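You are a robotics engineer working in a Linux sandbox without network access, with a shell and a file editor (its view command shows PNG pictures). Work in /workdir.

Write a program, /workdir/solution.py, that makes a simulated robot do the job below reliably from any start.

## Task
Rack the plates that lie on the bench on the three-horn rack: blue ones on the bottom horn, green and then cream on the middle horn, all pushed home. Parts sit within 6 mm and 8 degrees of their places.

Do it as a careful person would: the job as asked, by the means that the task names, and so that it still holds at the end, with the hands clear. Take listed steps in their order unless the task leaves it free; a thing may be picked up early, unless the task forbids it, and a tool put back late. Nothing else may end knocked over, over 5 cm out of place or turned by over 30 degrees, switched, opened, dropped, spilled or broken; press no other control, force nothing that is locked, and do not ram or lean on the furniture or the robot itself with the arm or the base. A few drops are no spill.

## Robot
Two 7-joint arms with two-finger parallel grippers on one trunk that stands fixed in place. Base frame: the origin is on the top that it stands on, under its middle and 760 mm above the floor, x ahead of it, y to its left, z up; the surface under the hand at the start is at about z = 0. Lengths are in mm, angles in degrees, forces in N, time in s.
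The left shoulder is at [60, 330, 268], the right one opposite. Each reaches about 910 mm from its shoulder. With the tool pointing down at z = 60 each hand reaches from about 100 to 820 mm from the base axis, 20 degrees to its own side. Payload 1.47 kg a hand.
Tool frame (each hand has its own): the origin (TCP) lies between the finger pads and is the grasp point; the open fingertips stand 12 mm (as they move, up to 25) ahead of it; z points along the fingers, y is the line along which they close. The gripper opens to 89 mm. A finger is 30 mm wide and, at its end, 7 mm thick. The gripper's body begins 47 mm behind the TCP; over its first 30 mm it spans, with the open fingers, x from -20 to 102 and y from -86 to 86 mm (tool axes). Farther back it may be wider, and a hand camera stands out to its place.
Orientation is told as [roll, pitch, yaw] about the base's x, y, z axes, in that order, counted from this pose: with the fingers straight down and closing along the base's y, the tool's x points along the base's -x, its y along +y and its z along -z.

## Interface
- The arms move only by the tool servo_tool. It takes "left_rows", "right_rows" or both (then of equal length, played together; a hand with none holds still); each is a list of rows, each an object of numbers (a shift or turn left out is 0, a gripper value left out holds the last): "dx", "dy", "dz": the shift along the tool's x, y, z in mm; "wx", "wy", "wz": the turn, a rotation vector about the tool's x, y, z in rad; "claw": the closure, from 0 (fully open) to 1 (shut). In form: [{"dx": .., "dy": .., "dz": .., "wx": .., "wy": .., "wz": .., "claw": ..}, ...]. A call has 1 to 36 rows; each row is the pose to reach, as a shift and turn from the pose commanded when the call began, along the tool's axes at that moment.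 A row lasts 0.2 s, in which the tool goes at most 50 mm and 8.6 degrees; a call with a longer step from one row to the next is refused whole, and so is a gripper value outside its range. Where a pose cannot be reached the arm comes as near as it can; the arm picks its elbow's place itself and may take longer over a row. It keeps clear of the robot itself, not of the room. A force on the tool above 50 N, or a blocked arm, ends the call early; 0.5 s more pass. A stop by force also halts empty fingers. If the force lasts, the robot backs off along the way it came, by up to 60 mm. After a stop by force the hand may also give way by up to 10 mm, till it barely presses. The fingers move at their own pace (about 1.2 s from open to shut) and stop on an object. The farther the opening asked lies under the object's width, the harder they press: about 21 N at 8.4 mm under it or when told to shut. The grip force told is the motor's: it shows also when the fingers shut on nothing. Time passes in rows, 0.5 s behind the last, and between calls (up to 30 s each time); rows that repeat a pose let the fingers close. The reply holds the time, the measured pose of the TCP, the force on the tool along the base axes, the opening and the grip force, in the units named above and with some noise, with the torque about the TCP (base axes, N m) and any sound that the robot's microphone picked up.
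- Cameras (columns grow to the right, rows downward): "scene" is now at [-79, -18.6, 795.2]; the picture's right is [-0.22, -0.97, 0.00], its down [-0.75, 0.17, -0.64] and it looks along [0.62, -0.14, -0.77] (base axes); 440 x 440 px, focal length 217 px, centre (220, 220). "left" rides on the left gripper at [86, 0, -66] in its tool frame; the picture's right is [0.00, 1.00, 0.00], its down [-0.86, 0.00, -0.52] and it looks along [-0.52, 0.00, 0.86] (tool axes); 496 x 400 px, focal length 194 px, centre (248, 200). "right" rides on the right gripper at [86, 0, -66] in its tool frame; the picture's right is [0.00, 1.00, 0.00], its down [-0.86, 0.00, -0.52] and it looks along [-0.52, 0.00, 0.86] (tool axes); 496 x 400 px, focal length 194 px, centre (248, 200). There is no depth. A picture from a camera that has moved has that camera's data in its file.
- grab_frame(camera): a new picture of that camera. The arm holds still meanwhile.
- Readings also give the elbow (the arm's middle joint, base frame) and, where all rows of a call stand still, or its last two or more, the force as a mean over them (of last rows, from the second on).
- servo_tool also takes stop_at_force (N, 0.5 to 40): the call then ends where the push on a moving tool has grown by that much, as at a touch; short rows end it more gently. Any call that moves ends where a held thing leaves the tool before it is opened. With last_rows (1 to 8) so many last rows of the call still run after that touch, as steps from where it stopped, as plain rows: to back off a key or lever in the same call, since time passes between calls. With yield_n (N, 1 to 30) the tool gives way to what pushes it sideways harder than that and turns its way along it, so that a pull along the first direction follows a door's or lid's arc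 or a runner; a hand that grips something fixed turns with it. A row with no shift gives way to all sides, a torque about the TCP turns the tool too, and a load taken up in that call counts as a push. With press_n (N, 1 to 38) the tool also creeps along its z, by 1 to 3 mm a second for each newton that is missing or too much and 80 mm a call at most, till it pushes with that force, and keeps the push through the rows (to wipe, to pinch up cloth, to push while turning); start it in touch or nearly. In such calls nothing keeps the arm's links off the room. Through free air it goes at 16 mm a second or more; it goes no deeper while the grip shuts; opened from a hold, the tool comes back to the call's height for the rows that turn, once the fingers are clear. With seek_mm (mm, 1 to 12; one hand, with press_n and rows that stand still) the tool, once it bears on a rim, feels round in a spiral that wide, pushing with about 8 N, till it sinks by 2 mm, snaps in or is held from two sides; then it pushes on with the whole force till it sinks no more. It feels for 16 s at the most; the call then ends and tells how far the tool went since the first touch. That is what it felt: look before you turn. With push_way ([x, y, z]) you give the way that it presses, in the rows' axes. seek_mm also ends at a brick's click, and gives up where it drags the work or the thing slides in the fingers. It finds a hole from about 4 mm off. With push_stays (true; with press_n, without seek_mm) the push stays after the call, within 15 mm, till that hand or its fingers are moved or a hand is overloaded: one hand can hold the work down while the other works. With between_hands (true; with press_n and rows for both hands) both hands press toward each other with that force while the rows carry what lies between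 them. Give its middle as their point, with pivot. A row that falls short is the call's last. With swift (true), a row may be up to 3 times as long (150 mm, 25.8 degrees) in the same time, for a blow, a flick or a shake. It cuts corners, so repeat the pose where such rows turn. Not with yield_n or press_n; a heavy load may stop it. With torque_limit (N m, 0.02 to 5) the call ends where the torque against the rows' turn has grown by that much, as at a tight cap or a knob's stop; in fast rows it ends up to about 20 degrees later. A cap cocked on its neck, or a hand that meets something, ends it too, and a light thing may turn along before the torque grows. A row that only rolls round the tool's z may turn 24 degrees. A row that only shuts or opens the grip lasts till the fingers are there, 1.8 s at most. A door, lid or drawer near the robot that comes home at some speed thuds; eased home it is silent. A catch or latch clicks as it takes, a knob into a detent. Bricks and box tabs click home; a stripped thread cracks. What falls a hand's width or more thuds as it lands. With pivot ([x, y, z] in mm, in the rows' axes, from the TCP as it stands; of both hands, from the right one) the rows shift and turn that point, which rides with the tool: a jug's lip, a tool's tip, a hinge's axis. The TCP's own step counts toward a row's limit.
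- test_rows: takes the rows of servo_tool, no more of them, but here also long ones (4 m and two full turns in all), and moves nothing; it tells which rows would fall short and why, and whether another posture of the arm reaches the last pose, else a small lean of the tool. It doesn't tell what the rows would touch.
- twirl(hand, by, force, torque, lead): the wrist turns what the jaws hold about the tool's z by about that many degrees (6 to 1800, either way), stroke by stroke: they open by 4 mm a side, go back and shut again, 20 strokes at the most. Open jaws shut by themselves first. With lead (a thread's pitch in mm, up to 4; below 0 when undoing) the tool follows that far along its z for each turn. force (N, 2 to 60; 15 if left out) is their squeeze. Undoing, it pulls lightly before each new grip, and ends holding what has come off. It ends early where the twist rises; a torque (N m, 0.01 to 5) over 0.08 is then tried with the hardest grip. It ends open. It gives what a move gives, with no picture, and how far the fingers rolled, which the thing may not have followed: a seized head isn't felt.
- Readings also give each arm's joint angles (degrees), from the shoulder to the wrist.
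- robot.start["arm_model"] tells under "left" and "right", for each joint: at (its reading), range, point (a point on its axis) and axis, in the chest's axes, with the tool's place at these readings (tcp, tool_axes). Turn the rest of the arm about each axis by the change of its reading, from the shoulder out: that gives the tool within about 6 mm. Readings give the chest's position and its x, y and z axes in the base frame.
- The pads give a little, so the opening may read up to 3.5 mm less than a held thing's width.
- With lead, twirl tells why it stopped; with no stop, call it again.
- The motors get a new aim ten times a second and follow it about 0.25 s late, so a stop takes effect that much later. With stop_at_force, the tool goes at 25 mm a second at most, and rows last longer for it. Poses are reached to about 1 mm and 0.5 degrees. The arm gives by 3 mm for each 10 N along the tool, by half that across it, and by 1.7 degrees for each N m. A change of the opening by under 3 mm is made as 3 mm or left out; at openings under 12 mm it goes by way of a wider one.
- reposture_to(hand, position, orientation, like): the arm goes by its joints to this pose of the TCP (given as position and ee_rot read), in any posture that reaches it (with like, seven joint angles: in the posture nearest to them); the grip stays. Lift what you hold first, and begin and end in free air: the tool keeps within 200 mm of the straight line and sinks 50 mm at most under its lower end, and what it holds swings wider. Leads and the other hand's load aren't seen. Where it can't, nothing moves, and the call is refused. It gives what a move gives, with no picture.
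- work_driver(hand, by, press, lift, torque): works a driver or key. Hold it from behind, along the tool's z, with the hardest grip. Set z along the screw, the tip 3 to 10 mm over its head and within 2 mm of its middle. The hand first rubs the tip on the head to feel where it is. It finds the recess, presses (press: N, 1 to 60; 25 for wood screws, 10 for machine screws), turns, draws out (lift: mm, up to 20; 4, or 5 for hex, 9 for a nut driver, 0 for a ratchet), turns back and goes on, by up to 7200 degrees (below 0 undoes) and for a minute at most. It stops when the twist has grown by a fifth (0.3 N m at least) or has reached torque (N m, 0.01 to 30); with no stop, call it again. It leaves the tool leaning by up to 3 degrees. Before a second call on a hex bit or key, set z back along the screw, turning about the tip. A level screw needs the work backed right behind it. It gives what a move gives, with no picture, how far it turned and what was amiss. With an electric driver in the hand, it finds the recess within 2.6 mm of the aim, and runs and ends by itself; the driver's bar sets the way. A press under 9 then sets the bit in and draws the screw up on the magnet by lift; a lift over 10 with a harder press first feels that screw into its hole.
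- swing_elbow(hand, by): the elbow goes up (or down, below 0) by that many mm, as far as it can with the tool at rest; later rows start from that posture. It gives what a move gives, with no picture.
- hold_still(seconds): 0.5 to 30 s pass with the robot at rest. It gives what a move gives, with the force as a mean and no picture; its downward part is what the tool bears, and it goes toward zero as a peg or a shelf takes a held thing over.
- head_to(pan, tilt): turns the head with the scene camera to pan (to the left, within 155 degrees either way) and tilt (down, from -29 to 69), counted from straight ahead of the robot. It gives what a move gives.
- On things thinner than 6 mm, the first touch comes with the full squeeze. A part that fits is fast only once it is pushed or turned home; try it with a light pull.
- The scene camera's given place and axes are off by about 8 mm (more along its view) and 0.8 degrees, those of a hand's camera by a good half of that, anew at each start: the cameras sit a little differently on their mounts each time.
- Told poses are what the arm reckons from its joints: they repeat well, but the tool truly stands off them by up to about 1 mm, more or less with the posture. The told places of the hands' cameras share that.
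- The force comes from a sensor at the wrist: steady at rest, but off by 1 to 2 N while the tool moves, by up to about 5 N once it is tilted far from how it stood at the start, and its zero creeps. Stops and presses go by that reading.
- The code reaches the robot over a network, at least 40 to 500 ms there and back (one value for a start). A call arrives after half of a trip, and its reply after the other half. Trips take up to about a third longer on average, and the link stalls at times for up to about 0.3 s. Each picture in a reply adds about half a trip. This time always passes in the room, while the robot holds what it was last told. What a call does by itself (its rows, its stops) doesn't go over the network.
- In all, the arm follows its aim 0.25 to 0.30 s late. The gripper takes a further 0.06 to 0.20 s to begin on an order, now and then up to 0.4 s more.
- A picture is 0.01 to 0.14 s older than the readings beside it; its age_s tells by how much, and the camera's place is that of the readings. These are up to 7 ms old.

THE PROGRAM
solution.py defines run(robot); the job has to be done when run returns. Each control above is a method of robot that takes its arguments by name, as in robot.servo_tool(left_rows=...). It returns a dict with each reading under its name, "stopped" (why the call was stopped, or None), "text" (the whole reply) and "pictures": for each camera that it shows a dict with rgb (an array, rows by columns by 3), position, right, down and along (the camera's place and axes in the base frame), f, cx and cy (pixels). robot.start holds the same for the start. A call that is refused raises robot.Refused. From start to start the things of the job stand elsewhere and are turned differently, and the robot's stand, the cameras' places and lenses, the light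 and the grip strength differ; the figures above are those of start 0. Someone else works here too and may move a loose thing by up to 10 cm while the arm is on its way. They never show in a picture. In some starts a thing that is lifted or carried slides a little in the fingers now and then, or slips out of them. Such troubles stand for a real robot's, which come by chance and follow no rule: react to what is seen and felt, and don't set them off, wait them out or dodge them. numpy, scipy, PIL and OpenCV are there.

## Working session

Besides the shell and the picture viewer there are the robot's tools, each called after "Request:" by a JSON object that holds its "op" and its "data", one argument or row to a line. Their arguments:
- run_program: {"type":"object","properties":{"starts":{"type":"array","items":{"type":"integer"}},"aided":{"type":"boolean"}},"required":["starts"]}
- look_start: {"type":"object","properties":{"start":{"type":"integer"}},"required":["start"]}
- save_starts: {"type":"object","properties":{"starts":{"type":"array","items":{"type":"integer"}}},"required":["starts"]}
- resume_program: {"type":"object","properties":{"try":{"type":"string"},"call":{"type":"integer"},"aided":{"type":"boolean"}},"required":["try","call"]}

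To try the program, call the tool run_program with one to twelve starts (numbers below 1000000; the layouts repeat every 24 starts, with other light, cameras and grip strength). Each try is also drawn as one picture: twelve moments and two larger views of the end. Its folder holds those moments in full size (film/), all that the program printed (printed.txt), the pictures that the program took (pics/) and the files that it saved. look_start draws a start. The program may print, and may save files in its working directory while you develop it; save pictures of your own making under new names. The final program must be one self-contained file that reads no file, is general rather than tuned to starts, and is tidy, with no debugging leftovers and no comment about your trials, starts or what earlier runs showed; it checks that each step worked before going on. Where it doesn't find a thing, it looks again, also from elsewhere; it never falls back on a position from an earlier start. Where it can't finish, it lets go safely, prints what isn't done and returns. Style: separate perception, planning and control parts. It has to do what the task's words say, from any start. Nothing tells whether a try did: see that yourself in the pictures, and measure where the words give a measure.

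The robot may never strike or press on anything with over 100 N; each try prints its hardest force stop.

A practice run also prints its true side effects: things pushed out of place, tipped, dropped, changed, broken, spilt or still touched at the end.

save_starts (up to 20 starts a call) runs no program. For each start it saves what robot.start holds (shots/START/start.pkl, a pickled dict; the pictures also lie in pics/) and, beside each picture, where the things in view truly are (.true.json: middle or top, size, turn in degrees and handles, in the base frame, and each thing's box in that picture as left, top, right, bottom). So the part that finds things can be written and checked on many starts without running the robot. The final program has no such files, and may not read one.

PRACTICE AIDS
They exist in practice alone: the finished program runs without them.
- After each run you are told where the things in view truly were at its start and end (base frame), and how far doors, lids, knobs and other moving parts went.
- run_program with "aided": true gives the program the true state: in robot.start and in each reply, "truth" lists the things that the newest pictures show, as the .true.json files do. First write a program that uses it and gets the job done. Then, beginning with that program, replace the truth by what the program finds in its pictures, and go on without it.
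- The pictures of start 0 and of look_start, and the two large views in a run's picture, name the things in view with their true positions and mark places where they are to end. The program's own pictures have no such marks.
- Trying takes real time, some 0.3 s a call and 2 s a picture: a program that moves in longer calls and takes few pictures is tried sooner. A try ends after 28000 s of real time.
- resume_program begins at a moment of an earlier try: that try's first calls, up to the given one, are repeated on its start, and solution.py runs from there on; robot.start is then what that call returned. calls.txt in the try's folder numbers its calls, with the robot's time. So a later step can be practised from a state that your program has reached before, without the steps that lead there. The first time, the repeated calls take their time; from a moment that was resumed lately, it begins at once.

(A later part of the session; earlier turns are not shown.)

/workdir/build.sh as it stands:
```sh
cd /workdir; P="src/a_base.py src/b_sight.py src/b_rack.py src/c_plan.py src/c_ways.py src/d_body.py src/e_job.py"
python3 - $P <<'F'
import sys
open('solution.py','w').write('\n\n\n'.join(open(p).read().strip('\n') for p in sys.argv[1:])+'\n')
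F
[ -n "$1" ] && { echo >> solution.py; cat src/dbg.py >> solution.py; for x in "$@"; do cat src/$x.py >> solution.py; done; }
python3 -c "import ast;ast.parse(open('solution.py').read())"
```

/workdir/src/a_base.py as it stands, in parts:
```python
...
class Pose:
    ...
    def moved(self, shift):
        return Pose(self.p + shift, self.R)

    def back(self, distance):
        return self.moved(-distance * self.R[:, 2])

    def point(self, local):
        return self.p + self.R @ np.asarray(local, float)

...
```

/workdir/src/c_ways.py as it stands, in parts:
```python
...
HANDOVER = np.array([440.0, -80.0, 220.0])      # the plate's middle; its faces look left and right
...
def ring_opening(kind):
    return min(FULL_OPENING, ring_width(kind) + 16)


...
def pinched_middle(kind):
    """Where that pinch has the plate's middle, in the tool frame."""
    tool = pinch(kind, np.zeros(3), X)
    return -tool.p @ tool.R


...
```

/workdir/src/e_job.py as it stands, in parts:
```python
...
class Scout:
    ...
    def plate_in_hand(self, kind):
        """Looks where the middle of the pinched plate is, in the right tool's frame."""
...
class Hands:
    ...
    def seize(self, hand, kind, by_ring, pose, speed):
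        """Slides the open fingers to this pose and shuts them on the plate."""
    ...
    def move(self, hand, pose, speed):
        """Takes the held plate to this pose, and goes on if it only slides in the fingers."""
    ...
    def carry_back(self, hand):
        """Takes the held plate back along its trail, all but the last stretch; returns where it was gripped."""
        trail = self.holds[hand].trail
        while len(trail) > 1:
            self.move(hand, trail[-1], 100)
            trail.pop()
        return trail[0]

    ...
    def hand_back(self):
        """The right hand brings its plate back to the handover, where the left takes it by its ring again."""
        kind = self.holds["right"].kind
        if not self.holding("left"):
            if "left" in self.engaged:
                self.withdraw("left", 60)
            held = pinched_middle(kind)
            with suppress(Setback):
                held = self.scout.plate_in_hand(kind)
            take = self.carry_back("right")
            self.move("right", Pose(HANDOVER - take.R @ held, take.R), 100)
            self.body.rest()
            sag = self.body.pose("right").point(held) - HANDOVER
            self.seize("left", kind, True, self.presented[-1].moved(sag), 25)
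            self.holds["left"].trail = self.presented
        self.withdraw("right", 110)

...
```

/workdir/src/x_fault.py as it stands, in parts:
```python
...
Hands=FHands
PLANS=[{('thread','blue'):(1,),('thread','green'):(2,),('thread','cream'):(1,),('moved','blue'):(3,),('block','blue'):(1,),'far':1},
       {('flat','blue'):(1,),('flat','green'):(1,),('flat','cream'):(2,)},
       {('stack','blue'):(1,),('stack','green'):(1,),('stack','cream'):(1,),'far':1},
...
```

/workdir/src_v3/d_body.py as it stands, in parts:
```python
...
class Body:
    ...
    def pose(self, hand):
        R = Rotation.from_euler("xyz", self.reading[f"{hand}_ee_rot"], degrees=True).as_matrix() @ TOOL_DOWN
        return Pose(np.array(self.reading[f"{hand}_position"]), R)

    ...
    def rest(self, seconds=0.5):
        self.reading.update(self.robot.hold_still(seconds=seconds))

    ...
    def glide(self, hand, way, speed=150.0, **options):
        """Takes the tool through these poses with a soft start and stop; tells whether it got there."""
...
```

Request:
{"op": "run_program", "data": {
  "starts": [1008,1001,1011,1005],
  "aided": true
}}

```text
start 1008: the program ran to its end; ended at 1027 s after 528 calls; force stops 0; side effects: none; picture: runs/041_start1008/film.png
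truly, at the start (base frame, mm): two-kilo weight plate middle [465.0, -37.0, 10.0], turned 87.0 degrees; two-kilo weight plate middle [475.0, -482.0, 10.0], turned 87.0 degrees; two-kilo weight plate middle [460.0, -251.0, 10.0], turned 90.0 degrees; one-kilo weight plate middle [478.0, 193.0, 8.0], turned 88.0 degrees; one-kilo weight plate middle [661.0, 170.0, 8.0], turned 87.0 degrees; one-kilo weight plate middle [705.0, -191.0, 8.0], turned 94.0 degrees; one-kilo weight plate middle [682.0, -543.0, 8.0], turned 99.0 degrees; half-kilo weight plate middle [468.0, -677.0, 6.0], turned 87.0 degrees; half-kilo weight plate middle [657.0, -22.0, 6.0], turned 91.0 degrees; half-kilo weight plate middle [680.0, -360.0, 6.0], turned 90.0 degrees; half-kilo weight plate middle [676.0, -754.0, 6.0], turned 107.0 degrees; one-and-a-half-kilo weight plate middle [248.0, -600.0, 601.0], turned 95.0 degrees; one-and-a-half-kilo weight plate middle [229.0, -600.0, 600.0], turned 92.0 degrees; five-kilo weight plate middle [233.0, -600.0, 145.0], turned 92.0 degrees
truly, at the end (base frame, mm): two-kilo weight plate middle [256.0, -600.0, 146.0], turned 86.0 degrees; two-kilo weight plate middle [295.0, -600.0, 148.0], turned 90.0 degrees; two-kilo weight plate middle [275.0, -600.0, 147.0], turned 88.0 degrees; one-kilo weight plate middle [442.0, -85.0, 80.0], turned 0.0 degrees; one-kilo weight plate middle [705.0, -191.0, 8.0], turned 94.0 degrees; one-kilo weight plate middle [682.0, -543.0, 8.0], turned 99.0 degrees; half-kilo weight plate middle [468.0, -677.0, 6.0], turned 87.0 degrees; half-kilo weight plate middle [657.0, -22.0, 6.0], turned 91.0 degrees; half-kilo weight plate middle [680.0, -360.0, 6.0], turned 90.0 degrees; half-kilo weight plate middle [676.0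, -754.0, 6.0], turned 107.0 degrees; one-and-a-half-kilo weight plate middle [248.0, -600.0, 601.0], turned 95.0 degrees; one-and-a-half-kilo weight plate middle [229.0, -600.0, 600.0], turned 92.0 degrees; five-kilo weight plate middle [233.0, -600.0, 145.0], turned 92.0 degrees
truly, parts that move: check scale tare button slides from 0 (shut) to 2 (open) mm: -0 at the start, -0 to -0 on the way, -0 at the end
plan 0
Starting over: injected threading failure.
Starting over: injected threading failure.
Trying again: the left hand does not hold the plate.
Trying again: a finger of the left hand met something.
Racked 3 blue, 1 green, 0 cream.
Not done: a finger of the left hand met something.
Not done: 3 of the green plates not racked.
Not done: 4 of the cream plates not racked.

start 1001: the program ran to its end; ended at 1741 s after 981 calls; force stops 0; side effects: none; picture: runs/041_start1001/film.png
truly, at the start (base frame, mm): two-kilo weight plate middle [468.0, -34.0, 10.0], turned 92.0 degrees; two-kilo weight plate middle [472.0, -485.0, 10.0], turned 97.0 degrees; two-kilo weight plate middle [463.0, -252.0, 10.0], turned 91.0 degrees; one-kilo weight plate middle [477.0, 201.0, 8.0], turned 80.0 degrees; one-kilo weight plate middle [693.0, 197.0, 8.0], turned 95.0 degrees; one-kilo weight plate middle [668.0, -169.0, 8.0], turned 91.0 degrees; one-kilo weight plate middle [676.0, -545.0, 8.0], turned 89.0 degrees; half-kilo weight plate middle [463.0, -686.0, 6.0], turned 102.0 degrees; half-kilo weight plate middle [661.0, 21.0, 6.0], turned 88.0 degrees; half-kilo weight plate middle [680.0, -353.0, 6.0], turned 88.0 degrees; half-kilo weight plate middle [675.0, -750.0, 6.0], turned 124.0 degrees
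truly, at the end (base frame, mm): two-kilo weight plate middle [256.0, -600.0, 146.0], turned 87.0 degrees; two-kilo weight plate middle [295.0, -600.0, 148.0], turned 93.0 degrees; two-kilo weight plate middle [275.0, -600.0, 147.0], turned 89.0 degrees; one-kilo weight plate middle [243.0, -600.0, 385.0], turned 69.0 degrees; one-kilo weight plate middle [258.0, -600.0, 386.0], turned 88.0 degrees; one-kilo weight plate middle [274.0, -600.0, 387.0], turned 89.0 degrees; half-kilo weight plate middle [314.0, -600.0, 389.0], turned 91.0 degrees; half-kilo weight plate middle [301.0, -600.0, 388.0], turned 88.0 degrees; half-kilo weight plate middle [327.0, -600.0, 390.0], turned 93.0 degrees; one-and-a-half-kilo weight plate middle [248.0, -600.0, 601.0], turned 95.0 degrees; one-and-a-half-kilo weight plate middle [229.0, -600.0, 600.0], turned 92.0 degrees; five-kilo weight plate middle [233.0, -600.0, 145.0], turned 92.0 degrees
truly, parts that move: check scale tare button slides from 0 (shut) to 2 (open) mm: -0 at the start, -0 to -0 on the way, -0 at the end
plan 2
Racked 3 blue, 4 green, 4 cream.

start 1011: the program ran to its end; ended at 2122 s after 1106 calls; force stops 0; side effects: none; picture: runs/041_start1011/film.png
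truly, at the start (base frame, mm): two-kilo weight plate middle [469.0, -39.0, 10.0], turned 93.0 degrees; two-kilo weight plate middle [486.0, -487.0, 10.0], turned 93.0 degrees; two-kilo weight plate middle [478.0, -261.0, 10.0], turned 94.0 degrees; one-kilo weight plate middle [451.0, 198.0, 8.0], turned 93.0 degrees; one-kilo weight plate middle [671.0, 187.0, 8.0], turned 100.0 degrees; one-kilo weight plate middle [684.0, -176.0, 8.0], turned 86.0 degrees; one-kilo weight plate middle [690.0, -533.0, 8.0], turned 94.0 degrees; half-kilo weight plate middle [481.0, -688.0, 6.0], turned 69.0 degrees; half-kilo weight plate middle [682.0, 5.0, 6.0], turned 89.0 degrees; half-kilo weight plate middle [693.0, -348.0, 6.0], turned 92.0 degrees; half-kilo weight plate middle [684.0, -719.0, 6.0], turned 78.0 degrees; one-and-a-half-kilo weight plate middle [248.0, -600.0, 601.0], turned 95.0 degrees; one-and-a-half-kilo weight plate middle [230.0, -600.0, 600.0], turned 92.0 degrees
truly, at the end (base frame, mm): two-kilo weight plate middle [256.0, -600.0, 146.0], turned 87.0 degrees; two-kilo weight plate middle [295.0, -600.0, 148.0], turned 90.0 degrees; two-kilo weight plate middle [275.0, -600.0, 147.0], turned 89.0 degrees; one-kilo weight plate middle [244.0, -600.0, 385.0], turned -82.0 degrees; one-kilo weight plate middle [259.0, -600.0, 386.0], turned 87.0 degrees; one-kilo weight plate middle [274.0, -600.0, 387.0], turned 90.0 degrees; half-kilo weight plate middle [314.0, -600.0, 389.0], turned 91.0 degrees; half-kilo weight plate middle [288.0, -600.0, 388.0], turned -85.0 degrees; half-kilo weight plate middle [300.0, -600.0, 388.0], turned 89.0 degrees; half-kilo weight plate middle [327.0, -600.0, 390.0], turned 90.0 degrees; one-and-a-half-kilo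 weight plate middle [248.0, -600.0, 601.0], turned 95.0 degrees; one-and-a-half-kilo weight plate middle [230.0, -600.0, 600.0], turned 92.0 degrees; five-kilo weight plate middle [234.0, -600.0, 145.0], turned 92.0 degrees
truly, parts that move: check scale tare button slides from 0 (shut) to 2 (open) mm: -0 at the start, -0 to -0 on the way, -0 at the end
plan 0
Starting over: injected threading failure.
Starting over: injected threading failure.
Starting over: injected threading failure.
Racked 3 blue, 4 green, 4 cream.

start 1005: the program ran to its end; ended at 1761 s after 1020 calls; force stops 0; side effects: none; picture: runs/041_start1005/film.png
truly, at the start (base frame, mm): two-kilo weight plate middle [488.0, -36.0, 10.0], turned 89.0 degrees; two-kilo weight plate middle [476.0, -494.0, 10.0], turned 90.0 degrees; two-kilo weight plate middle [464.0, -266.0, 10.0], turned 88.0 degrees; one-kilo weight plate middle [481.0, 189.0, 8.0], turned 108.0 degrees; one-kilo weight plate middle [679.0, 165.0, 8.0], turned 90.0 degrees; one-kilo weight plate middle [693.0, -193.0, 8.0], turned 95.0 degrees; one-kilo weight plate middle [689.0, -534.0, 8.0], turned 95.0 degrees; half-kilo weight plate middle [501.0, -680.0, 6.0], turned 86.0 degrees; half-kilo weight plate middle [716.0, -17.0, 6.0], turned 94.0 degrees; half-kilo weight plate middle [690.0, -365.0, 6.0], turned 90.0 degrees; half-kilo weight plate middle [699.0, -718.0, 6.0], turned 104.0 degrees; five-kilo weight plate middle [234.0, -600.0, 145.0], turned 92.0 degrees
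truly, at the end (base frame, mm): two-kilo weight plate middle [256.0, -600.0, 146.0], turned 71.0 degrees; two-kilo weight plate middle [295.0, -600.0, 148.0], turned 90.0 degrees; two-kilo weight plate middle [276.0, -600.0, 147.0], turned 91.0 degrees; one-kilo weight plate middle [243.0, -600.0, 385.0], turned 63.0 degrees; one-kilo weight plate middle [258.0, -600.0, 386.0], turned 88.0 degrees; one-kilo weight plate middle [274.0, -600.0, 387.0], turned 90.0 degrees; half-kilo weight plate middle [301.0, -600.0, 388.0], turned 92.0 degrees; half-kilo weight plate middle [314.0, -600.0, 389.0], turned 90.0 degrees; half-kilo weight plate middle [327.0, -600.0, 390.0], turned 91.0 degrees; one-and-a-half-kilo weight plate middle [248.0, -600.0, 601.0], turned 95.0 degrees; one-and-a-half-kilo weight plate middle [230.0, -600.0, 600.0], turned 92.0 degrees; five-kilo weight plate middle [234.0, -600.0, 145.0], turned 92.0 degrees
truly, parts that move: check scale tare button slides from 0 (shut) to 2 (open) mm: -0 at the start, -0 to -0 on the way, -0 at the end
plan 2
Racked 3 blue, 4 green, 4 cream.
```

```bash
cd /workdir && python3 ana.py 041 | cut -c1-250 && n=$(grep -n "FAULT ('thread', 'green')" runs/041_start1008/calls.log | cut -d: -f1) && sed -n "$((n-12)),\$p" runs/041_start1008/calls.log | cut -c1-215 | grep -v '^     !' | head -70
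```

```text
== runs/041_start1001
  rack ['[ 382.1 -603.     0. ] 0.13 ', '[ 376.4 -601.8    0. ] -0.72 ', '[ 376.2 -598.7    0. ] 0.51 ']
  held 22 mean [ 0.1  0.2 -0.6] max [1.2 2.  2. ]
  hover 25 max [ 2.3  4.3 10. ]
  push ['b 121.0>111.3/23.8', 'b 91.6>92.3/13.9', 'b 72.1>72.3/12.6', 'g 151.0>141.6/15.5', 'g 125.8>126./8.1', 'g 110.4>110.8/7.3', 'g 94.9>95./6.7', 'c 82.0>82.3/4.8', 'c 69.0>69.1/5.', 'c 56.1>56.5/4.9', 'c 43.1>43.3/4.9']
   @@ FAULT ('stack', 'blue') 1
     #178 servo24 l t282.3 p[479.2,35.6,42.0] e[-4.1,-1.2,58.9] F[0.0,0.1,0.1] T[-0.01,-0.02,0.0] g0.0/19.2 q[11,24,24,122,-21,33,-71] {'stop_at_force': 34.6} STOP row 20 (left hand): the force on the tool changed by as much as 
   @@ FAULT ('stack', 'green') 1
     #469 servo12 r t817.3 p[613.4,-71.1,33.5] e[-0.2,0.4,-112.9] F[-1.8,-1.3,-6.6] T[0.16,0.43,0.01] g59.3/28.0 q[5,44,25,92,-22,50,-29] {'stop_at_force': 23.8} STOP row 12 (right hand): the force on the tool changed by as much as
   @@ FAULT ('stack', 'cream') 1
   Racked 3 blue, 4 green, 4 cream.
  aims +++++++++++
  faces ['blue -0.3', 'green -0.9', 'cream -3.6']
== runs/041_start1005
  rack ['[ 369.3 -603.2    0. ] -0.28 ', '[ 375.2 -601.2    0. ] -0.29 ', '[ 377.3 -600.6    0. ] 0.4 ']
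  held 24 mean [-0.1 -0.3 -0.7] max [0.8 3.  4. ]
  hover 24 max [2.8 5.2 9.7]
  push ['b 121.0>111.7/24.5', 'b 92.0>92.4/13.4', 'b 72.5>72.8/12.4', 'g 151.0>142.7/15.8', 'g 127.0>127.1/7.3', 'g 111.5>112./8.3', 'g 96.1>96.8/7.2', 'c 83.1>84./4.2', 'c 70.2>70.4/4.9', 'c 57.2>58.1/5.4', 'c 44.3>45./4.5']
   @@ FAULT ('stack', 'blue') 1
   @@ FAULT ('stack', 'green') 1
     #471 servo12 r t803.1 p[671.5,-105.4,34.8] e[0.3,0.3,-114.7] F[-1.7,-1.8,-7.3] T[0.29,0.54,0.04] g58.3/27.5 q[4,51,23,78,-21,55,-34] {'stop_at_force': 23.8} STOP row 12 (right hand): the force on the tool changed by as much as
   @@ FAULT ('stack', 'cream') 1
     #735 servo12 r t1263.6 p[531.4,-751.6,40.2] e[2.2,0.5,136.6] F[-0.1,-0.5,-2.7] T[0.05,0.05,-0.05] g46.4/27.5 q[-1,65,-62,82,57,68,-26] {'stop_at_force': 18.9} STOP row 12 (right hand): the force on the tool changed by as much as
        ! ['heard: click']
   Racked 3 blue, 4 green, 4 cream.
  aims +-+++++-+++++
  faces ['blue -0.2', 'green -0.4', 'cream -2.4']
== runs/041_start1008
  rack ['[ 368.6 -600.9    0. ] -0.42 ', '[ 376.  -601.1    0. ] -0.26 ', '[ 377.3 -599.7    0. ] 0.33 ']
  held 13 mean [ 0.5 -1.  -7. ] max [ 2.2  2.7 15.7]
  hover 11 max [2.3 2.7 0. ]
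  push ['b 121.0>112.2/23.1', 'b 92.4>92.4/12.9', 'b 73.0>73./12.2', 'g 151.0>142.6/15.8']
   @@ FAULT ('thread', 'blue') 1
   Starting over: injected threading failure.
   @@ FAULT ('moved', 'blue') 3
   @@ FAULT ('block', 'blue') 1
   @@ FAULT ('thread', 'green') 2
   Starting over: injected threading failure.
   Trying again: the left hand does not hold the plate.
     #506 servo12 l t983.7 p[439.9,-52.5,169.0] e[90.0,0.2,180.0] F[1.0,3.1,3.6] T[0.67,-0.01,-0.13] g43.6/0.1 q[-6,26,29,132,104,71,-70] {'stop_at_force': 5.5} STOP row 12 (left hand): the force on the tool changed by as much as 
   Trying again: a finger of the left hand met something.
     #513 servo15 l t995.1 p[439.9,-53.3,169.6] e[89.7,-0.2,179.9] F[0.8,3.3,3.8] T[0.66,0.0,-0.11] g43.6/0.0 q[-6,26,29,132,104,71,-69] {'stop_at_force': 5.5} STOP row 15 (left hand): the force on the tool changed by as much as 
     #520 servo15 l t1006.4 p[440.2,-53.6,170.3] e[90.0,0.2,179.8] F[0.7,2.3,4.3] T[0.67,0.0,-0.09] g43.6/0.1 q[-6,26,29,132,104,71,-69] {'stop_at_force': 5.5} STOP row 15 (left hand): the force on the tool changed by as much as 
     #521 servo34 r t1013.4 p[433.3,-81.2,172.7] e[-0.3,-45.4,0.1] F[1.4,-1.2,-7.7] T[0.13,-0.03,0.03] g15.1/27.9 q[18,-13,21,150,-78,23,-71] {'stop_at_force': 15.8} STOP row 16 (right hand): the force on the tool changed by as much 
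   Racked 3 blue, 1 green, 0 cream.
   Not done: a finger of the left hand met something.
   Not done: 3 of the green plates not racked.
   Not done: 4 of the cream plates not racked.
  aims ++++
  faces ['blue -0.2']
== runs/041_start1011
  rack ['[ 376.6 -595.7    0. ] 0.05 ', '[ 376.1 -601.6    0. ] -0.19 ', '[ 376.8 -599.5    0. ] 0.53 ']
  held 25 mean [-0.9 -0.5 -1.9] max [1.3 3.6 6.8]
  hover 25 max [1.5 1.8 0. ]
  push ['b 121.0>111.4/24.2', 'b 91.7>92./13.6', 'b 72.2>72.6/12.6', 'g 151.0>141.6/15.1', 'g 125.8>126./8.4', 'g 110.4>110.4/7.5', 'g 94.9>95.6/8.6', 'c 82.0>82.5/4.9', 'c 69.0>70.2/4.9', 'c 56.1>56.3/3.4', 'c 43.1>43.7/4.5']
   @@ FAULT ('thread', 'blue') 1
   Starting over: injected threading failure.
   @@ FAULT ('moved', 'blue') 3
   @@ FAULT ('block', 'blue') 1
   @@ FAULT ('thread', 'green') 2
   Starting over: injected threading failure.
   @@ FAULT ('thread', 'cream') 1
   Starting over: injected threading failure.
   Racked 3 blue, 4 green, 4 cream.
  aims +++++++++++
  faces ['blue -0.2', 'green -0.3', 'cream -3.0']
  #477 servo2 r t919.9 p[530.0,-439.7,420.2] e[0.1,13.1,-179.9] F[0.2,0.0,-0.9] T[0.0,-0.01,0.0] g50.0/0.0 q[-42,-9,25,98,8,78,-18]  
  #478 repos r t921.6 p[509.9,-284.6,402.6] e[20.9,3.7,-120.4] F[0.0,0.1,-0.9] T[-0.03,-0.05,0.0] g50.0/0.0 q[-21,-22,25,114,0,66,-54]  
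  #479 repos r t923.3 p[445.2,-162.5,382.3] e[25.3,-22.2,-66.4] F[0.2,0.2,-0.7] T[-0.04,-0.04,-0.02] g50.0/0.1 q[-1,-34,28,130,-7,55,-90]  
  #480 repos r t925.0 p[356.5,-79.6,357.6] e[-0.3,-45.0,0.2] F[0.3,0.0,-1.0] T[0.0,-0.09,-0.01] g50.0/0.1 q[19,-47,29,146,-14,44,-127]  
  #481 servo3 r t926.4 p[378.2,-80.8,336.3] e[-0.1,-44.9,-0.1] F[0.3,0.2,-0.8] T[-0.02,-0.07,-0.02] g50.0/0.0 q[16,-43,30,148,-16,39,-125]  
  #482 servo16 r t930.3 p[435.2,-78.9,279.5] e[0.5,-45.1,-0.1] F[0.1,0.1,-0.6] T[-0.01,-0.07,-0.01] g50.0/0.1 q[4,-31,35,149,-26,23,-119] {'stop_at_force': 5.5} 
  #483 servo2 r t932.3 p[435.4,-79.7,280.5] e[0.2,-45.1,0.2] F[0.1,-1.2,-0.7] T[-0.06,-0.04,-0.19] g15.1/27.8 q[4,-31,35,149,-26,23,-119]  
  #484 servo2 l t933.8 p[441.2,-65.1,170.0] e[90.2,0.0,-179.7] F[1.0,2.3,4.2] T[0.65,0.0,-0.13] g76.3/0.1 q[-6,27,30,131,105,69,-70]  
  #485 servo8 l t936.2 p[440.7,25.1,170.1] e[90.2,0.0,-179.7] F[0.8,2.5,4.6] T[0.69,0.0,-0.11] g76.3/0.0 q[-14,22,25,137,95,78,-68]  
  #486 servo20 r t940.9 p[496.5,-393.6,462.3] e[4.4,-44.6,-92.7] F[0.1,-0.3,-11.0] T[-0.05,0.03,-0.02] g14.8/28.3 q[-42,-10,50,96,-37,94,-82]  
  #487 servo11 r t944.0 p[463.2,-594.0,460.0] e[4.4,-45.2,-93.2] F[0.4,-0.1,-10.9] T[-0.05,0.06,-0.04] g14.8/28.0 q[-48,-16,28,107,-36,70,-101]  
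  #488 servo4 r t945.6 p[419.0,-593.9,456.1] e[4.3,-44.9,-92.5] F[0.3,-0.4,-11.2] T[-0.03,0.07,-0.05] g14.8/27.7 q[-46,-24,22,116,-33,67,-106]  
@@ FAULT ('thread', 'green') 2
Starting over: injected threading failure.
  #489 hold_ r t947.3 p[419.1,-593.7,455.7] e[4.2,-44.9,-92.4] F[0.4,-0.4,-10.9] T[-0.02,0.05,-0.04] g14.8/28.1 q[-47,-24,22,116,-33,67,-106]  
  #490 hold_ r t948.5 p[419.1,-593.7,455.7] e[4.2,-44.9,-92.4] F[0.2,-0.2,-10.7] T[-0.02,0.04,-0.03] g14.8/28.4 q[-47,-24,22,116,-33,67,-106]  
  #491 grab_frame {'camera': 'right'}
@@ held green slip [ 0.2 -0.3 -4.1]
  #492 servo1 r t949.9 p[419.2,-594.7,456.7] e[4.2,-44.9,-92.4] F[0.2,-0.3,-11.0] T[-0.04,0.03,-0.02] g14.8/27.9 q[-47,-24,22,116,-33,67,-106]  
  #493 servo5 r t952.4 p[463.8,-593.8,459.2] e[4.4,-45.0,-93.2] F[0.0,-0.3,-10.8] T[-0.02,0.02,0.0] g14.8/27.6 q[-47,-16,27,107,-36,70,-101]  
  #494 servo13 r t956.6 p[498.0,-393.7,460.9] e[4.3,-44.9,-92.6] F[0.9,-0.1,-10.9] T[-0.01,0.05,-0.06] g14.8/28.5 q[-40,-10,50,96,-38,94,-82]  
  #495 servo25 r t963.2 p[432.7,-79.9,283.2] e[0.0,-44.6,-0.1] F[0.3,-0.4,-10.4] T[0.04,0.02,0.04] g14.8/27.9 q[4,-32,35,148,-24,25,-120]  
  #496 hold_ r t964.4 p[433.1,-80.2,283.3] e[0.0,-44.6,-0.1] F[0.1,-0.2,-10.4] T[0.02,0.0,0.02] g14.8/27.7 q[4,-32,35,148,-24,25,-120]  
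  #497 servo19 l t968.9 p[438.6,-63.7,167.8] e[89.4,0.2,179.8] F[0.9,6.5,3.7] T[0.79,0.02,-0.11] g77.0/1.7 q[-5,26,30,131,105,69,-70] {'stop_at_force': 5.5} 
  #498 servo2 l t970.9 p[438.7,-63.4,169.0] e[88.6,0.2,179.9] F[0.2,8.0,7.8] T[1.24,0.03,-0.25] g28.1/28.1 q[-5,26,30,131,105,69,-69]  
Trying again: the left hand does not hold the plate.
  #499 hold_ r t972.6 p[433.3,-85.1,278.9] e[-3.4,-44.2,2.1] F[0.7,-5.8,-14.5] T[-1.15,0.0,0.07] g15.8/27.8 q[3,-32,36,148,-25,26,-120]  
  #500 servo2 l t974.6 p[439.5,-61.8,169.5] e[88.9,0.3,179.8] F[0.7,6.1,4.3] T[0.7,0.0,-0.1] g45.4/0.7 q[-6,26,30,131,104,69,-69]  
  #501 servo6 l t976.6 p[438.3,-5.2,169.0] e[89.9,0.2,-179.9] F[1.0,2.3,4.4] T[0.66,0.0,-0.14] g43.6/0.1 q[-11,23,26,136,99,76,-69]  
  #502 hold_ r t977.8 p[433.1,-80.1,283.7] e[0.0,-44.6,-0.1] F[0.3,0.1,-10.4] T[0.0,0.02,-0.01] g15.1/27.5 q[4,-32,35,148,-24,25,-120]  
  #503 grab_frame {'camera': 'right'}
@@ held green slip [  2.   -0.8 -15.7]
  #504 servo2 r t979.4 p[432.7,-79.0,295.1] e[0.1,-45.1,0.3] F[0.3,0.1,-10.5] T[0.0,0.01,-0.01] g15.1/27.4 q[6,-32,34,148,-24,26,-122]  
  #505 hold_ r t980.6 p[432.8,-79.0,295.1] e[0.1,-45.1,0.3] F[0.2,0.1,-10.3] T[-0.01,0.04,-0.02] g14.8/28.2 q[6,-32,34,148,-24,26,-122]  
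  #506 servo12 l t983.7 p[439.9,-52.5,169.0] e[90.0,0.2,180.0] F[1.0,3.1,3.6] T[0.67,-0.01,-0.13] g43.6/0.1 q[-6,26,29,132,104,71,-70] {'stop_at_force': 5.5} STOP row 12 (left hand): the force on the tool changed by
Trying again: a finger of the left hand met something.
  #507 hold_ r t985.4 p[433.2,-81.8,293.4] e[-1.0,-44.9,0.9] F[0.2,-0.1,-10.2] T[-0.03,0.03,-0.02] g15.1/27.6 q[5,-32,34,148,-24,26,-122]  
  #508 servo7 l t987.5 p[439.5,7.4,169.7] e[89.9,0.2,180.0] F[0.7,2.3,4.3] T[0.66,0.01,-0.09] g43.6/0.1 q[-12,23,25,136,97,77,-68]  
  #509 hold_ r t988.8 p[433.2,-81.8,293.4] e[-1.0,-44.9,0.8] F[0.1,0.0,-10.4] T[0.01,0.0,-0.01] g14.8/28.2 q[5,-32,34,148,-24,26,-122]  
  #510 grab_frame {'camera': 'right'}
@@ held green slip [  2.2  -0.4 -15.5]
  #511 servo1 r t990.1 p[432.3,-79.5,296.0] e[0.1,-45.1,0.0] F[0.3,0.3,-10.3] T[-0.02,0.02,-0.03] g14.8/27.8 q[6,-33,34,148,-23,26,-121]  
  #512 hold_ r t991.4 p[432.4,-79.7,296.0] e[0.1,-45.1,0.0] F[0.2,0.1,-10.4] T[-0.01,0.02,-0.01] g14.8/28.5 q[6,-33,34,148,-23,26,-121]  
  #513 servo15 l t995.1 p[439.9,-53.3,169.6] e[89.7,-0.2,179.9] F[0.8,3.3,3.8] T[0.66,0.0,-0.11] g43.6/0.0 q[-6,26,29,132,104,71,-69] {'stop_at_force': 5.5} STOP row 15 (left hand): the force on the tool changed by 
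  #514 hold_ r t996.8 p[432.7,-82.4,293.7] e[-1.1,-44.9,0.6] F[0.0,0.1,-10.1] T[-0.04,0.02,-0.03] g15.1/28.0 q[6,-32,34,147,-24,27,-122]  
  #515 servo7 l t998.9 p[440.2,6.8,169.7] e[89.7,-0.2,179.9] F[0.5,2.0,4.5] T[0.69,0.0,-0.07] g43.6/0.0 q[-12,22,25,136,97,77,-68]  
  #516 hold_ r t1000.1 p[432.8,-82.4,293.7] e[-1.0,-44.9,0.6] F[0.2,0.0,-10.4] T[0.01,0.01,0.0] g14.8/27.9 q[5,-32,34,147,-24,27,-122]  
  #517 grab_frame {'camera': 'right'}
@@ held green slip [  1.6  -1.  -15.7]
  #518 servo1 r t1001.5 p[433.4,-79.2,296.0] e[0.0,-45.2,-0.2] F[0.4,0.3,-10.2] T[-0.03,0.06,-0.03] g14.8/27.6 q[5,-32,34,147,-24,26,-121]  
  #519 hold_ r t1002.7 p[433.3,-79.3,296.0] e[0.0,-45.2,-0.2] F[0.4,0.1,-10.4] T[0.0,0.04,-0.01] g14.8/27.8 q[5,-32,34,147,-24,26,-121]  
  #520 servo15 l t1006.4 p[440.2,-53.6,170.3] e[90.0,0.2,179.8] F[0.7,2.3,4.3] T[0.67,0.0,-0.09] g43.6/0.1 q[-6,26,29,132,104,71,-69] {'stop_at_force': 5.5} STOP row 15 (left hand): the force on the tool changed by 
  #521 servo34 r t1013.4 p[433.3,-81.2,172.7] e[-0.3,-45.4,0.1] F[1.4,-1.2,-7.7] T[0.13,-0.03,0.03] g15.1/27.9 q[18,-13,21,150,-78,23,-71] {'stop_at_force': 15.8} STOP row 16 (right hand): the force on the tool chan
  #522 servo2 r t1015.0 p[435.9,-85.0,173.4] e[-1.2,-45.3,0.5] F[0.4,-5.3,-1.8] T[-0.09,-0.05,0.0] g32.0/0.0 q[18,-13,20,150,-77,24,-72]  
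  #523 servo8 r t1017.3 p[376.3,-82.0,228.3] e[-1.0,-45.0,0.5] F[0.4,0.1,-0.4] T[-0.01,0.0,-0.02] g32.8/0.1 q[31,-30,18,156,-51,31,-92]  
  #524 repos l t1019.0 p[443.4,-6.7,231.8] e[69.5,2.1,161.1] F[-0.9,2.8,3.8] T[0.41,-0.23,0.24] g43.9/0.0 q[-6,13,24,122,70,73,-43]  
  #525 repos l t1020.6 p[474.2,91.4,291.6] e[35.5,-0.2,161.2] F[-0.9,1.7,2.1] T[-0.02,-0.17,0.13] g43.9/0.0 q[-6,0,20,112,37,75,-17]  
  #526 repos l t1022.2 p[510.5,229.9,420.4] e[0.1,13.2,-180.0] F[0.5,0.6,-0.4] T[-0.06,0.05,-0.02] g43.9/0.1 q[-10,-13,20,102,2,77,10]  
  #527 repos r t1023.9 p[515.3,-261.9,333.4] e[27.2,-11.6,-101.7] F[0.1,-0.1,-0.3] T[-0.01,-0.02,0.0] g32.8/0.0 q[7,-19,10,127,-24,54,-54]  
  #528 repos r t1026.4 p[529.7,-439.3,419.9] e[-0.2,13.1,-179.9] F[0.0,-0.2,-0.5] T[0.04,-0.01,0.01] g32.8/0.1 q[-16,-8,1,98,4,78,-16]  
Racked 3 blue, 1 green, 0 cream.
Not done: a finger of the left hand met something.
Not done: 3 of the green plates not racked.
Not done: 4 of the cream plates not racked.
```

```bash
cd /workdir && python3 - <<'E'
def sub(f,a,b):
    s=open(f).read(); assert s.count(a)==1,(f,a,s.count(a)); open(f,'w').write(s.replace(a,b))
sub('src/e_job.py','''            held = pinched_middle(kind)
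            with suppress(Setback):
                held = self.scout.plate_in_hand(kind)
            take = self.carry_back("right")
            self.move("right", Pose(HANDOVER - take.R @ held, take.R), 100)
            self.body.rest()
            sag = self.body.pose("right").point(held) - HANDOVER
            self.seize("left", kind, True, self.presented[-1].moved(sag), 25)
''','''            self.body.grip("left", ring_opening(kind))
            self.move("right", self.carry_back("right"), 100)
            held = pinched_middle(kind)
            with suppress(Setback):
                held = self.scout.plate_in_hand(kind)
            grip = self.presented[-1].moved(self.body.pose("right").point(held) - HANDOVER)
            self.body.glide("left", [grip.back(60)], 80)
            self.seize("left", kind, True, grip, 25)
''')
sub('src/x_fault.py',"""{('flat','blue'):(1,),('flat','green'):(1,),('flat','cream'):(2,)},""","""{('horn','blue'):(2,),('horn','cream'):(2,)},""")
sub('src/x_fault.py',"""('thread','green'):(2,),('thread','cream'):(1,),('moved','blue'):(3,),""","""('thread','green'):(2,3,4),('thread','cream'):(1,3),('moved','blue'):(1,),""")
E
sh build.sh x_dev x_fault
```

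```text
(no output)
```

Request:
{"op": "run_program", "data": {
  "starts": [1008,1018,1002,1006],
  "aided": true
}}

```text
start 1008: the program ran to its end; ended at 2525 s after 1259 calls; force stops 0; side effects: none; picture: runs/042_start1008/film.png
truly, at the start (base frame, mm): two-kilo weight plate middle [465.0, -37.0, 10.0], turned 87.0 degrees; two-kilo weight plate middle [475.0, -482.0, 10.0], turned 87.0 degrees; two-kilo weight plate middle [460.0, -251.0, 10.0], turned 90.0 degrees; one-kilo weight plate middle [478.0, 193.0, 8.0], turned 88.0 degrees; one-kilo weight plate middle [661.0, 170.0, 8.0], turned 87.0 degrees; one-kilo weight plate middle [705.0, -191.0, 8.0], turned 94.0 degrees; one-kilo weight plate middle [682.0, -543.0, 8.0], turned 99.0 degrees; half-kilo weight plate middle [468.0, -677.0, 6.0], turned 87.0 degrees; half-kilo weight plate middle [657.0, -22.0, 6.0], turned 91.0 degrees; half-kilo weight plate middle [680.0, -360.0, 6.0], turned 90.0 degrees; half-kilo weight plate middle [676.0, -754.0, 6.0], turned 107.0 degrees; one-and-a-half-kilo weight plate middle [248.0, -600.0, 601.0], turned 95.0 degrees; one-and-a-half-kilo weight plate middle [229.0, -600.0, 600.0], turned 92.0 degrees; five-kilo weight plate middle [233.0, -600.0, 145.0], turned 92.0 degrees
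truly, at the end (base frame, mm): two-kilo weight plate middle [256.0, -600.0, 146.0], turned 85.0 degrees; two-kilo weight plate middle [295.0, -600.0, 148.0], turned 94.0 degrees; two-kilo weight plate middle [275.0, -600.0, 147.0], turned 90.0 degrees; one-kilo weight plate middle [274.0, -600.0, 387.0], turned 84.0 degrees; one-kilo weight plate middle [243.0, -600.0, 385.0], turned 87.0 degrees; one-kilo weight plate middle [258.0, -600.0, 386.0], turned 90.0 degrees; half-kilo weight plate middle [314.0, -600.0, 389.0], turned 90.0 degrees; half-kilo weight plate middle [288.0, -600.0, 388.0], turned 60.0 degrees; half-kilo weight plate middle [301.0, -600.0, 388.0], turned 88.0 degrees; half-kilo weight plate middle [327.0, -600.0, 390.0], turned 93.0 degrees; one-and-a-half-kilo weight plate middle [248.0, -600.0, 601.0], turned 95.0 degrees; one-and-a-half-kilo weight plate middle [229.0, -600.0, 600.0], turned 92.0 degrees; five-kilo weight plate middle [233.0, -600.0, 145.0], turned 92.0 degrees
truly, parts that move: check scale tare button slides from 0 (shut) to 2 (open) mm: -0 at the start, -0 to -0 on the way, -0 at the end
plan 0
Starting over: the blue plate is not where it was.
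Starting over: injected threading failure.
Starting over: injected threading failure.
Starting over: injected threading failure.
Starting over: injected threading failure.
Starting over: injected threading failure.
Starting over: injected threading failure.
Racked 3 blue, 4 green, 4 cream.

start 1018: the program ran to its end; ended at 2685 s after 1408 calls; force stops 0; side effects: none; picture: runs/042_start1018/film.png
truly, at the start (base frame, mm): two-kilo weight plate middle [506.0, -31.0, 10.0], turned 93.0 degrees; two-kilo weight plate middle [519.0, -489.0, 10.0], turned 99.0 degrees; two-kilo weight plate middle [524.0, -256.0, 10.0], turned 87.0 degrees; one-kilo weight plate middle [509.0, 181.0, 8.0], turned 88.0 degrees; one-kilo weight plate middle [728.0, 208.0, 8.0], turned 112.0 degrees; one-kilo weight plate middle [751.0, -186.0, 8.0], turned 89.0 degrees; one-kilo weight plate middle [732.0, -548.0, 8.0], turned 96.0 degrees; half-kilo weight plate middle [529.0, -696.0, 6.0], turned 95.0 degrees; half-kilo weight plate middle [719.0, -14.0, 6.0], turned 83.0 degrees; half-kilo weight plate middle [717.0, -356.0, 6.0], turned 93.0 degrees; half-kilo weight plate middle [745.0, -736.0, 6.0], turned 83.0 degrees; one-and-a-half-kilo weight plate middle [298.0, -600.0, 601.0], turned 95.0 degrees; one-and-a-half-kilo weight plate middle [279.0, -600.0, 600.0], turned 92.0 degrees; five-kilo weight plate middle [283.0, -600.0, 145.0], turned 92.0 degrees
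truly, at the end (base frame, mm): two-kilo weight plate middle [306.0, -600.0, 146.0], turned 87.0 degrees; two-kilo weight plate middle [344.0, -600.0, 148.0], turned 93.0 degrees; two-kilo weight plate middle [325.0, -600.0, 147.0], turned 90.0 degrees; one-kilo weight plate middle [278.0, -600.0, 385.0], turned 87.0 degrees; one-kilo weight plate middle [324.0, -600.0, 387.0], turned 83.0 degrees; one-kilo weight plate middle [293.0, -600.0, 385.0], turned 75.0 degrees; one-kilo weight plate middle [309.0, -600.0, 386.0], turned 90.0 degrees; half-kilo weight plate middle [364.0, -600.0, 389.0], turned 93.0 degrees; half-kilo weight plate middle [338.0, -600.0, 388.0], turned -86.0 degrees; half-kilo weight plate middle [351.0, -600.0, 388.0], turned 85.0 degrees; half-kilo weight plate middle [377.0, -600.0, 390.0], turned 91.0 degrees; one-and-a-half-kilo weight plate middle [298.0, -600.0, 601.0], turned 95.0 degrees; one-and-a-half-kilo weight plate middle [279.0, -600.0, 600.0], turned 92.0 degrees; five-kilo weight plate middle [283.0, -600.0, 145.0], turned 92.0 degrees
truly, parts that move: check scale tare button slides from 0 (shut) to 2 (open) mm: -0 at the start, -0 to -0 on the way, -0 at the end
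plan 0
Trying again: the right hand cannot look at the rack.
Starting over: the blue plate is not where it was.
Starting over: injected threading failure.
Starting over: injected threading failure.
Starting over: injected threading failure.
Starting over: injected threading failure.
Starting over: injected threading failure.
Starting over: injected threading failure.
Racked 3 blue, 4 green, 4 cream.

start 1002: the program ran to its end; ended at 2213 s after 1139 calls; force stops 0; side effects: none; picture: runs/042_start1002/film.png
truly, at the start (base frame, mm): two-kilo weight plate middle [480.0, -47.0, 10.0], turned 89.0 degrees; two-kilo weight plate middle [479.0, -500.0, 10.0], turned 85.0 degrees; two-kilo weight plate middle [475.0, -272.0, 10.0], turned 81.0 degrees; one-kilo weight plate middle [482.0, 178.0, 8.0], turned 98.0 degrees; one-kilo weight plate middle [692.0, 161.0, 8.0], turned 88.0 degrees; one-kilo weight plate middle [691.0, -179.0, 8.0], turned 85.0 degrees; one-kilo weight plate middle [694.0, -538.0, 8.0], turned 85.0 degrees; half-kilo weight plate middle [498.0, -701.0, 6.0], turned 99.0 degrees; half-kilo weight plate middle [690.0, -5.0, 6.0], turned 90.0 degrees; half-kilo weight plate middle [674.0, -366.0, 6.0], turned 91.0 degrees; half-kilo weight plate middle [700.0, -717.0, 6.0], turned 81.0 degrees; five-kilo weight plate middle [233.0, -600.0, 145.0], turned 92.0 degrees
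truly, at the end (base frame, mm): two-kilo weight plate middle [257.0, -600.0, 146.0], turned 86.0 degrees; two-kilo weight plate middle [276.0, -600.0, 147.0], turned 91.0 degrees; two-kilo weight plate middle [333.0, -712.0, 19.0], turned 128.0 degrees; one-kilo weight plate middle [258.0, -600.0, 386.0], turned 87.0 degrees; one-kilo weight plate middle [274.0, -600.0, 387.0], turned 91.0 degrees; half-kilo weight plate middle [314.0, -600.0, 389.0], turned 91.0 degrees; half-kilo weight plate middle [300.0, -600.0, 388.0], turned -94.0 degrees; half-kilo weight plate middle [327.0, -600.0, 390.0], turned 90.0 degrees; one-and-a-half-kilo weight plate middle [248.0, -600.0, 601.0], turned 95.0 degrees; one-and-a-half-kilo weight plate middle [229.0, -600.0, 600.0], turned 92.0 degrees; five-kilo weight plate middle [234.0, -600.0, 145.0], turned 92.0 degrees
truly, parts that move: check scale tare button slides from 0 (shut) to 2 (open) mm: -0 at the start, -0 to -0 on the way, -0 at the end
plan 1
Starting over: the right hand does not hold the plate.
Starting over: the plate does not go on the horn.
Starting over: the right hand does not hold the plate.
Racked 2 blue, 4 green, 4 cream.
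Not done: 1 of the blue plates not racked.

start 1006: the program ran to its end; ended at 1990 s after 1096 calls; force stops 200, the hardest at 72 N; side effects: none; picture: runs/042_start1006/film.png
truly, at the start (base frame, mm): two-kilo weight plate middle [475.0, -40.0, 10.0], turned 90.0 degrees; two-kilo weight plate middle [441.0, -497.0, 10.0], turned 95.0 degrees; two-kilo weight plate middle [465.0, -256.0, 10.0], turned 91.0 degrees; one-kilo weight plate middle [463.0, 158.0, 8.0], turned 94.0 degrees; one-kilo weight plate middle [665.0, 195.0, 8.0], turned 80.0 degrees; one-kilo weight plate middle [696.0, -188.0, 8.0], turned 93.0 degrees; one-kilo weight plate middle [687.0, -560.0, 8.0], turned 91.0 degrees; half-kilo weight plate middle [502.0, -702.0, 6.0], turned 88.0 degrees; half-kilo weight plate middle [711.0, -13.0, 6.0], turned 89.0 degrees; half-kilo weight plate middle [703.0, -360.0, 6.0], turned 95.0 degrees; half-kilo weight plate middle [682.0, -751.0, 6.0], turned 105.0 degrees; one-and-a-half-kilo weight plate middle [248.0, -600.0, 601.0], turned 95.0 degrees; one-and-a-half-kilo weight plate middle [229.0, -600.0, 600.0], turned 92.0 degrees; five-kilo weight plate middle [233.0, -600.0, 145.0], turned 92.0 degrees
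truly, at the end (base frame, mm): two-kilo weight plate middle [256.0, -600.0, 146.0], turned 85.0 degrees; two-kilo weight plate middle [316.0, -600.0, 150.0], turned 102.0 degrees; two-kilo weight plate middle [332.0, -720.0, 86.0], turned 179.0 degrees; one-kilo weight plate middle [258.0, -600.0, 386.0], turned 88.0 degrees; one-kilo weight plate middle [274.0, -600.0, 387.0], turned 90.0 degrees; half-kilo weight plate middle [301.0, -600.0, 388.0], turned 92.0 degrees; half-kilo weight plate middle [394.0, -602.0, 68.0], turned 86.0 degrees; half-kilo weight plate middle [314.0, -600.0, 389.0], turned 93.0 degrees; one-and-a-half-kilo weight plate middle [248.0, -600.0, 601.0], turned 95.0 degrees; one-and-a-half-kilo weight plate middle [229.0, -600.0, 600.0], turned 92.0 degrees; five-kilo weight plate middle [234.0, -600.0, 145.0], turned 91.0 degrees
truly, parts that move: check scale tare button slides from 0 (shut) to 2 (open) mm: -0 at the start, -0 to -0 on the way, -0 at the end
plan 1
Starting over: the right hand does not hold the plate.
Starting over: the plate is not on the horn.
Starting over: the right hand does not hold the plate.
Racked 1 blue, 4 green, 3 cream.
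Not done: the blue plates are not seen to be home.
Not done: 2 of the blue plates not racked.
Not done: 1 of the cream plates not racked.
```

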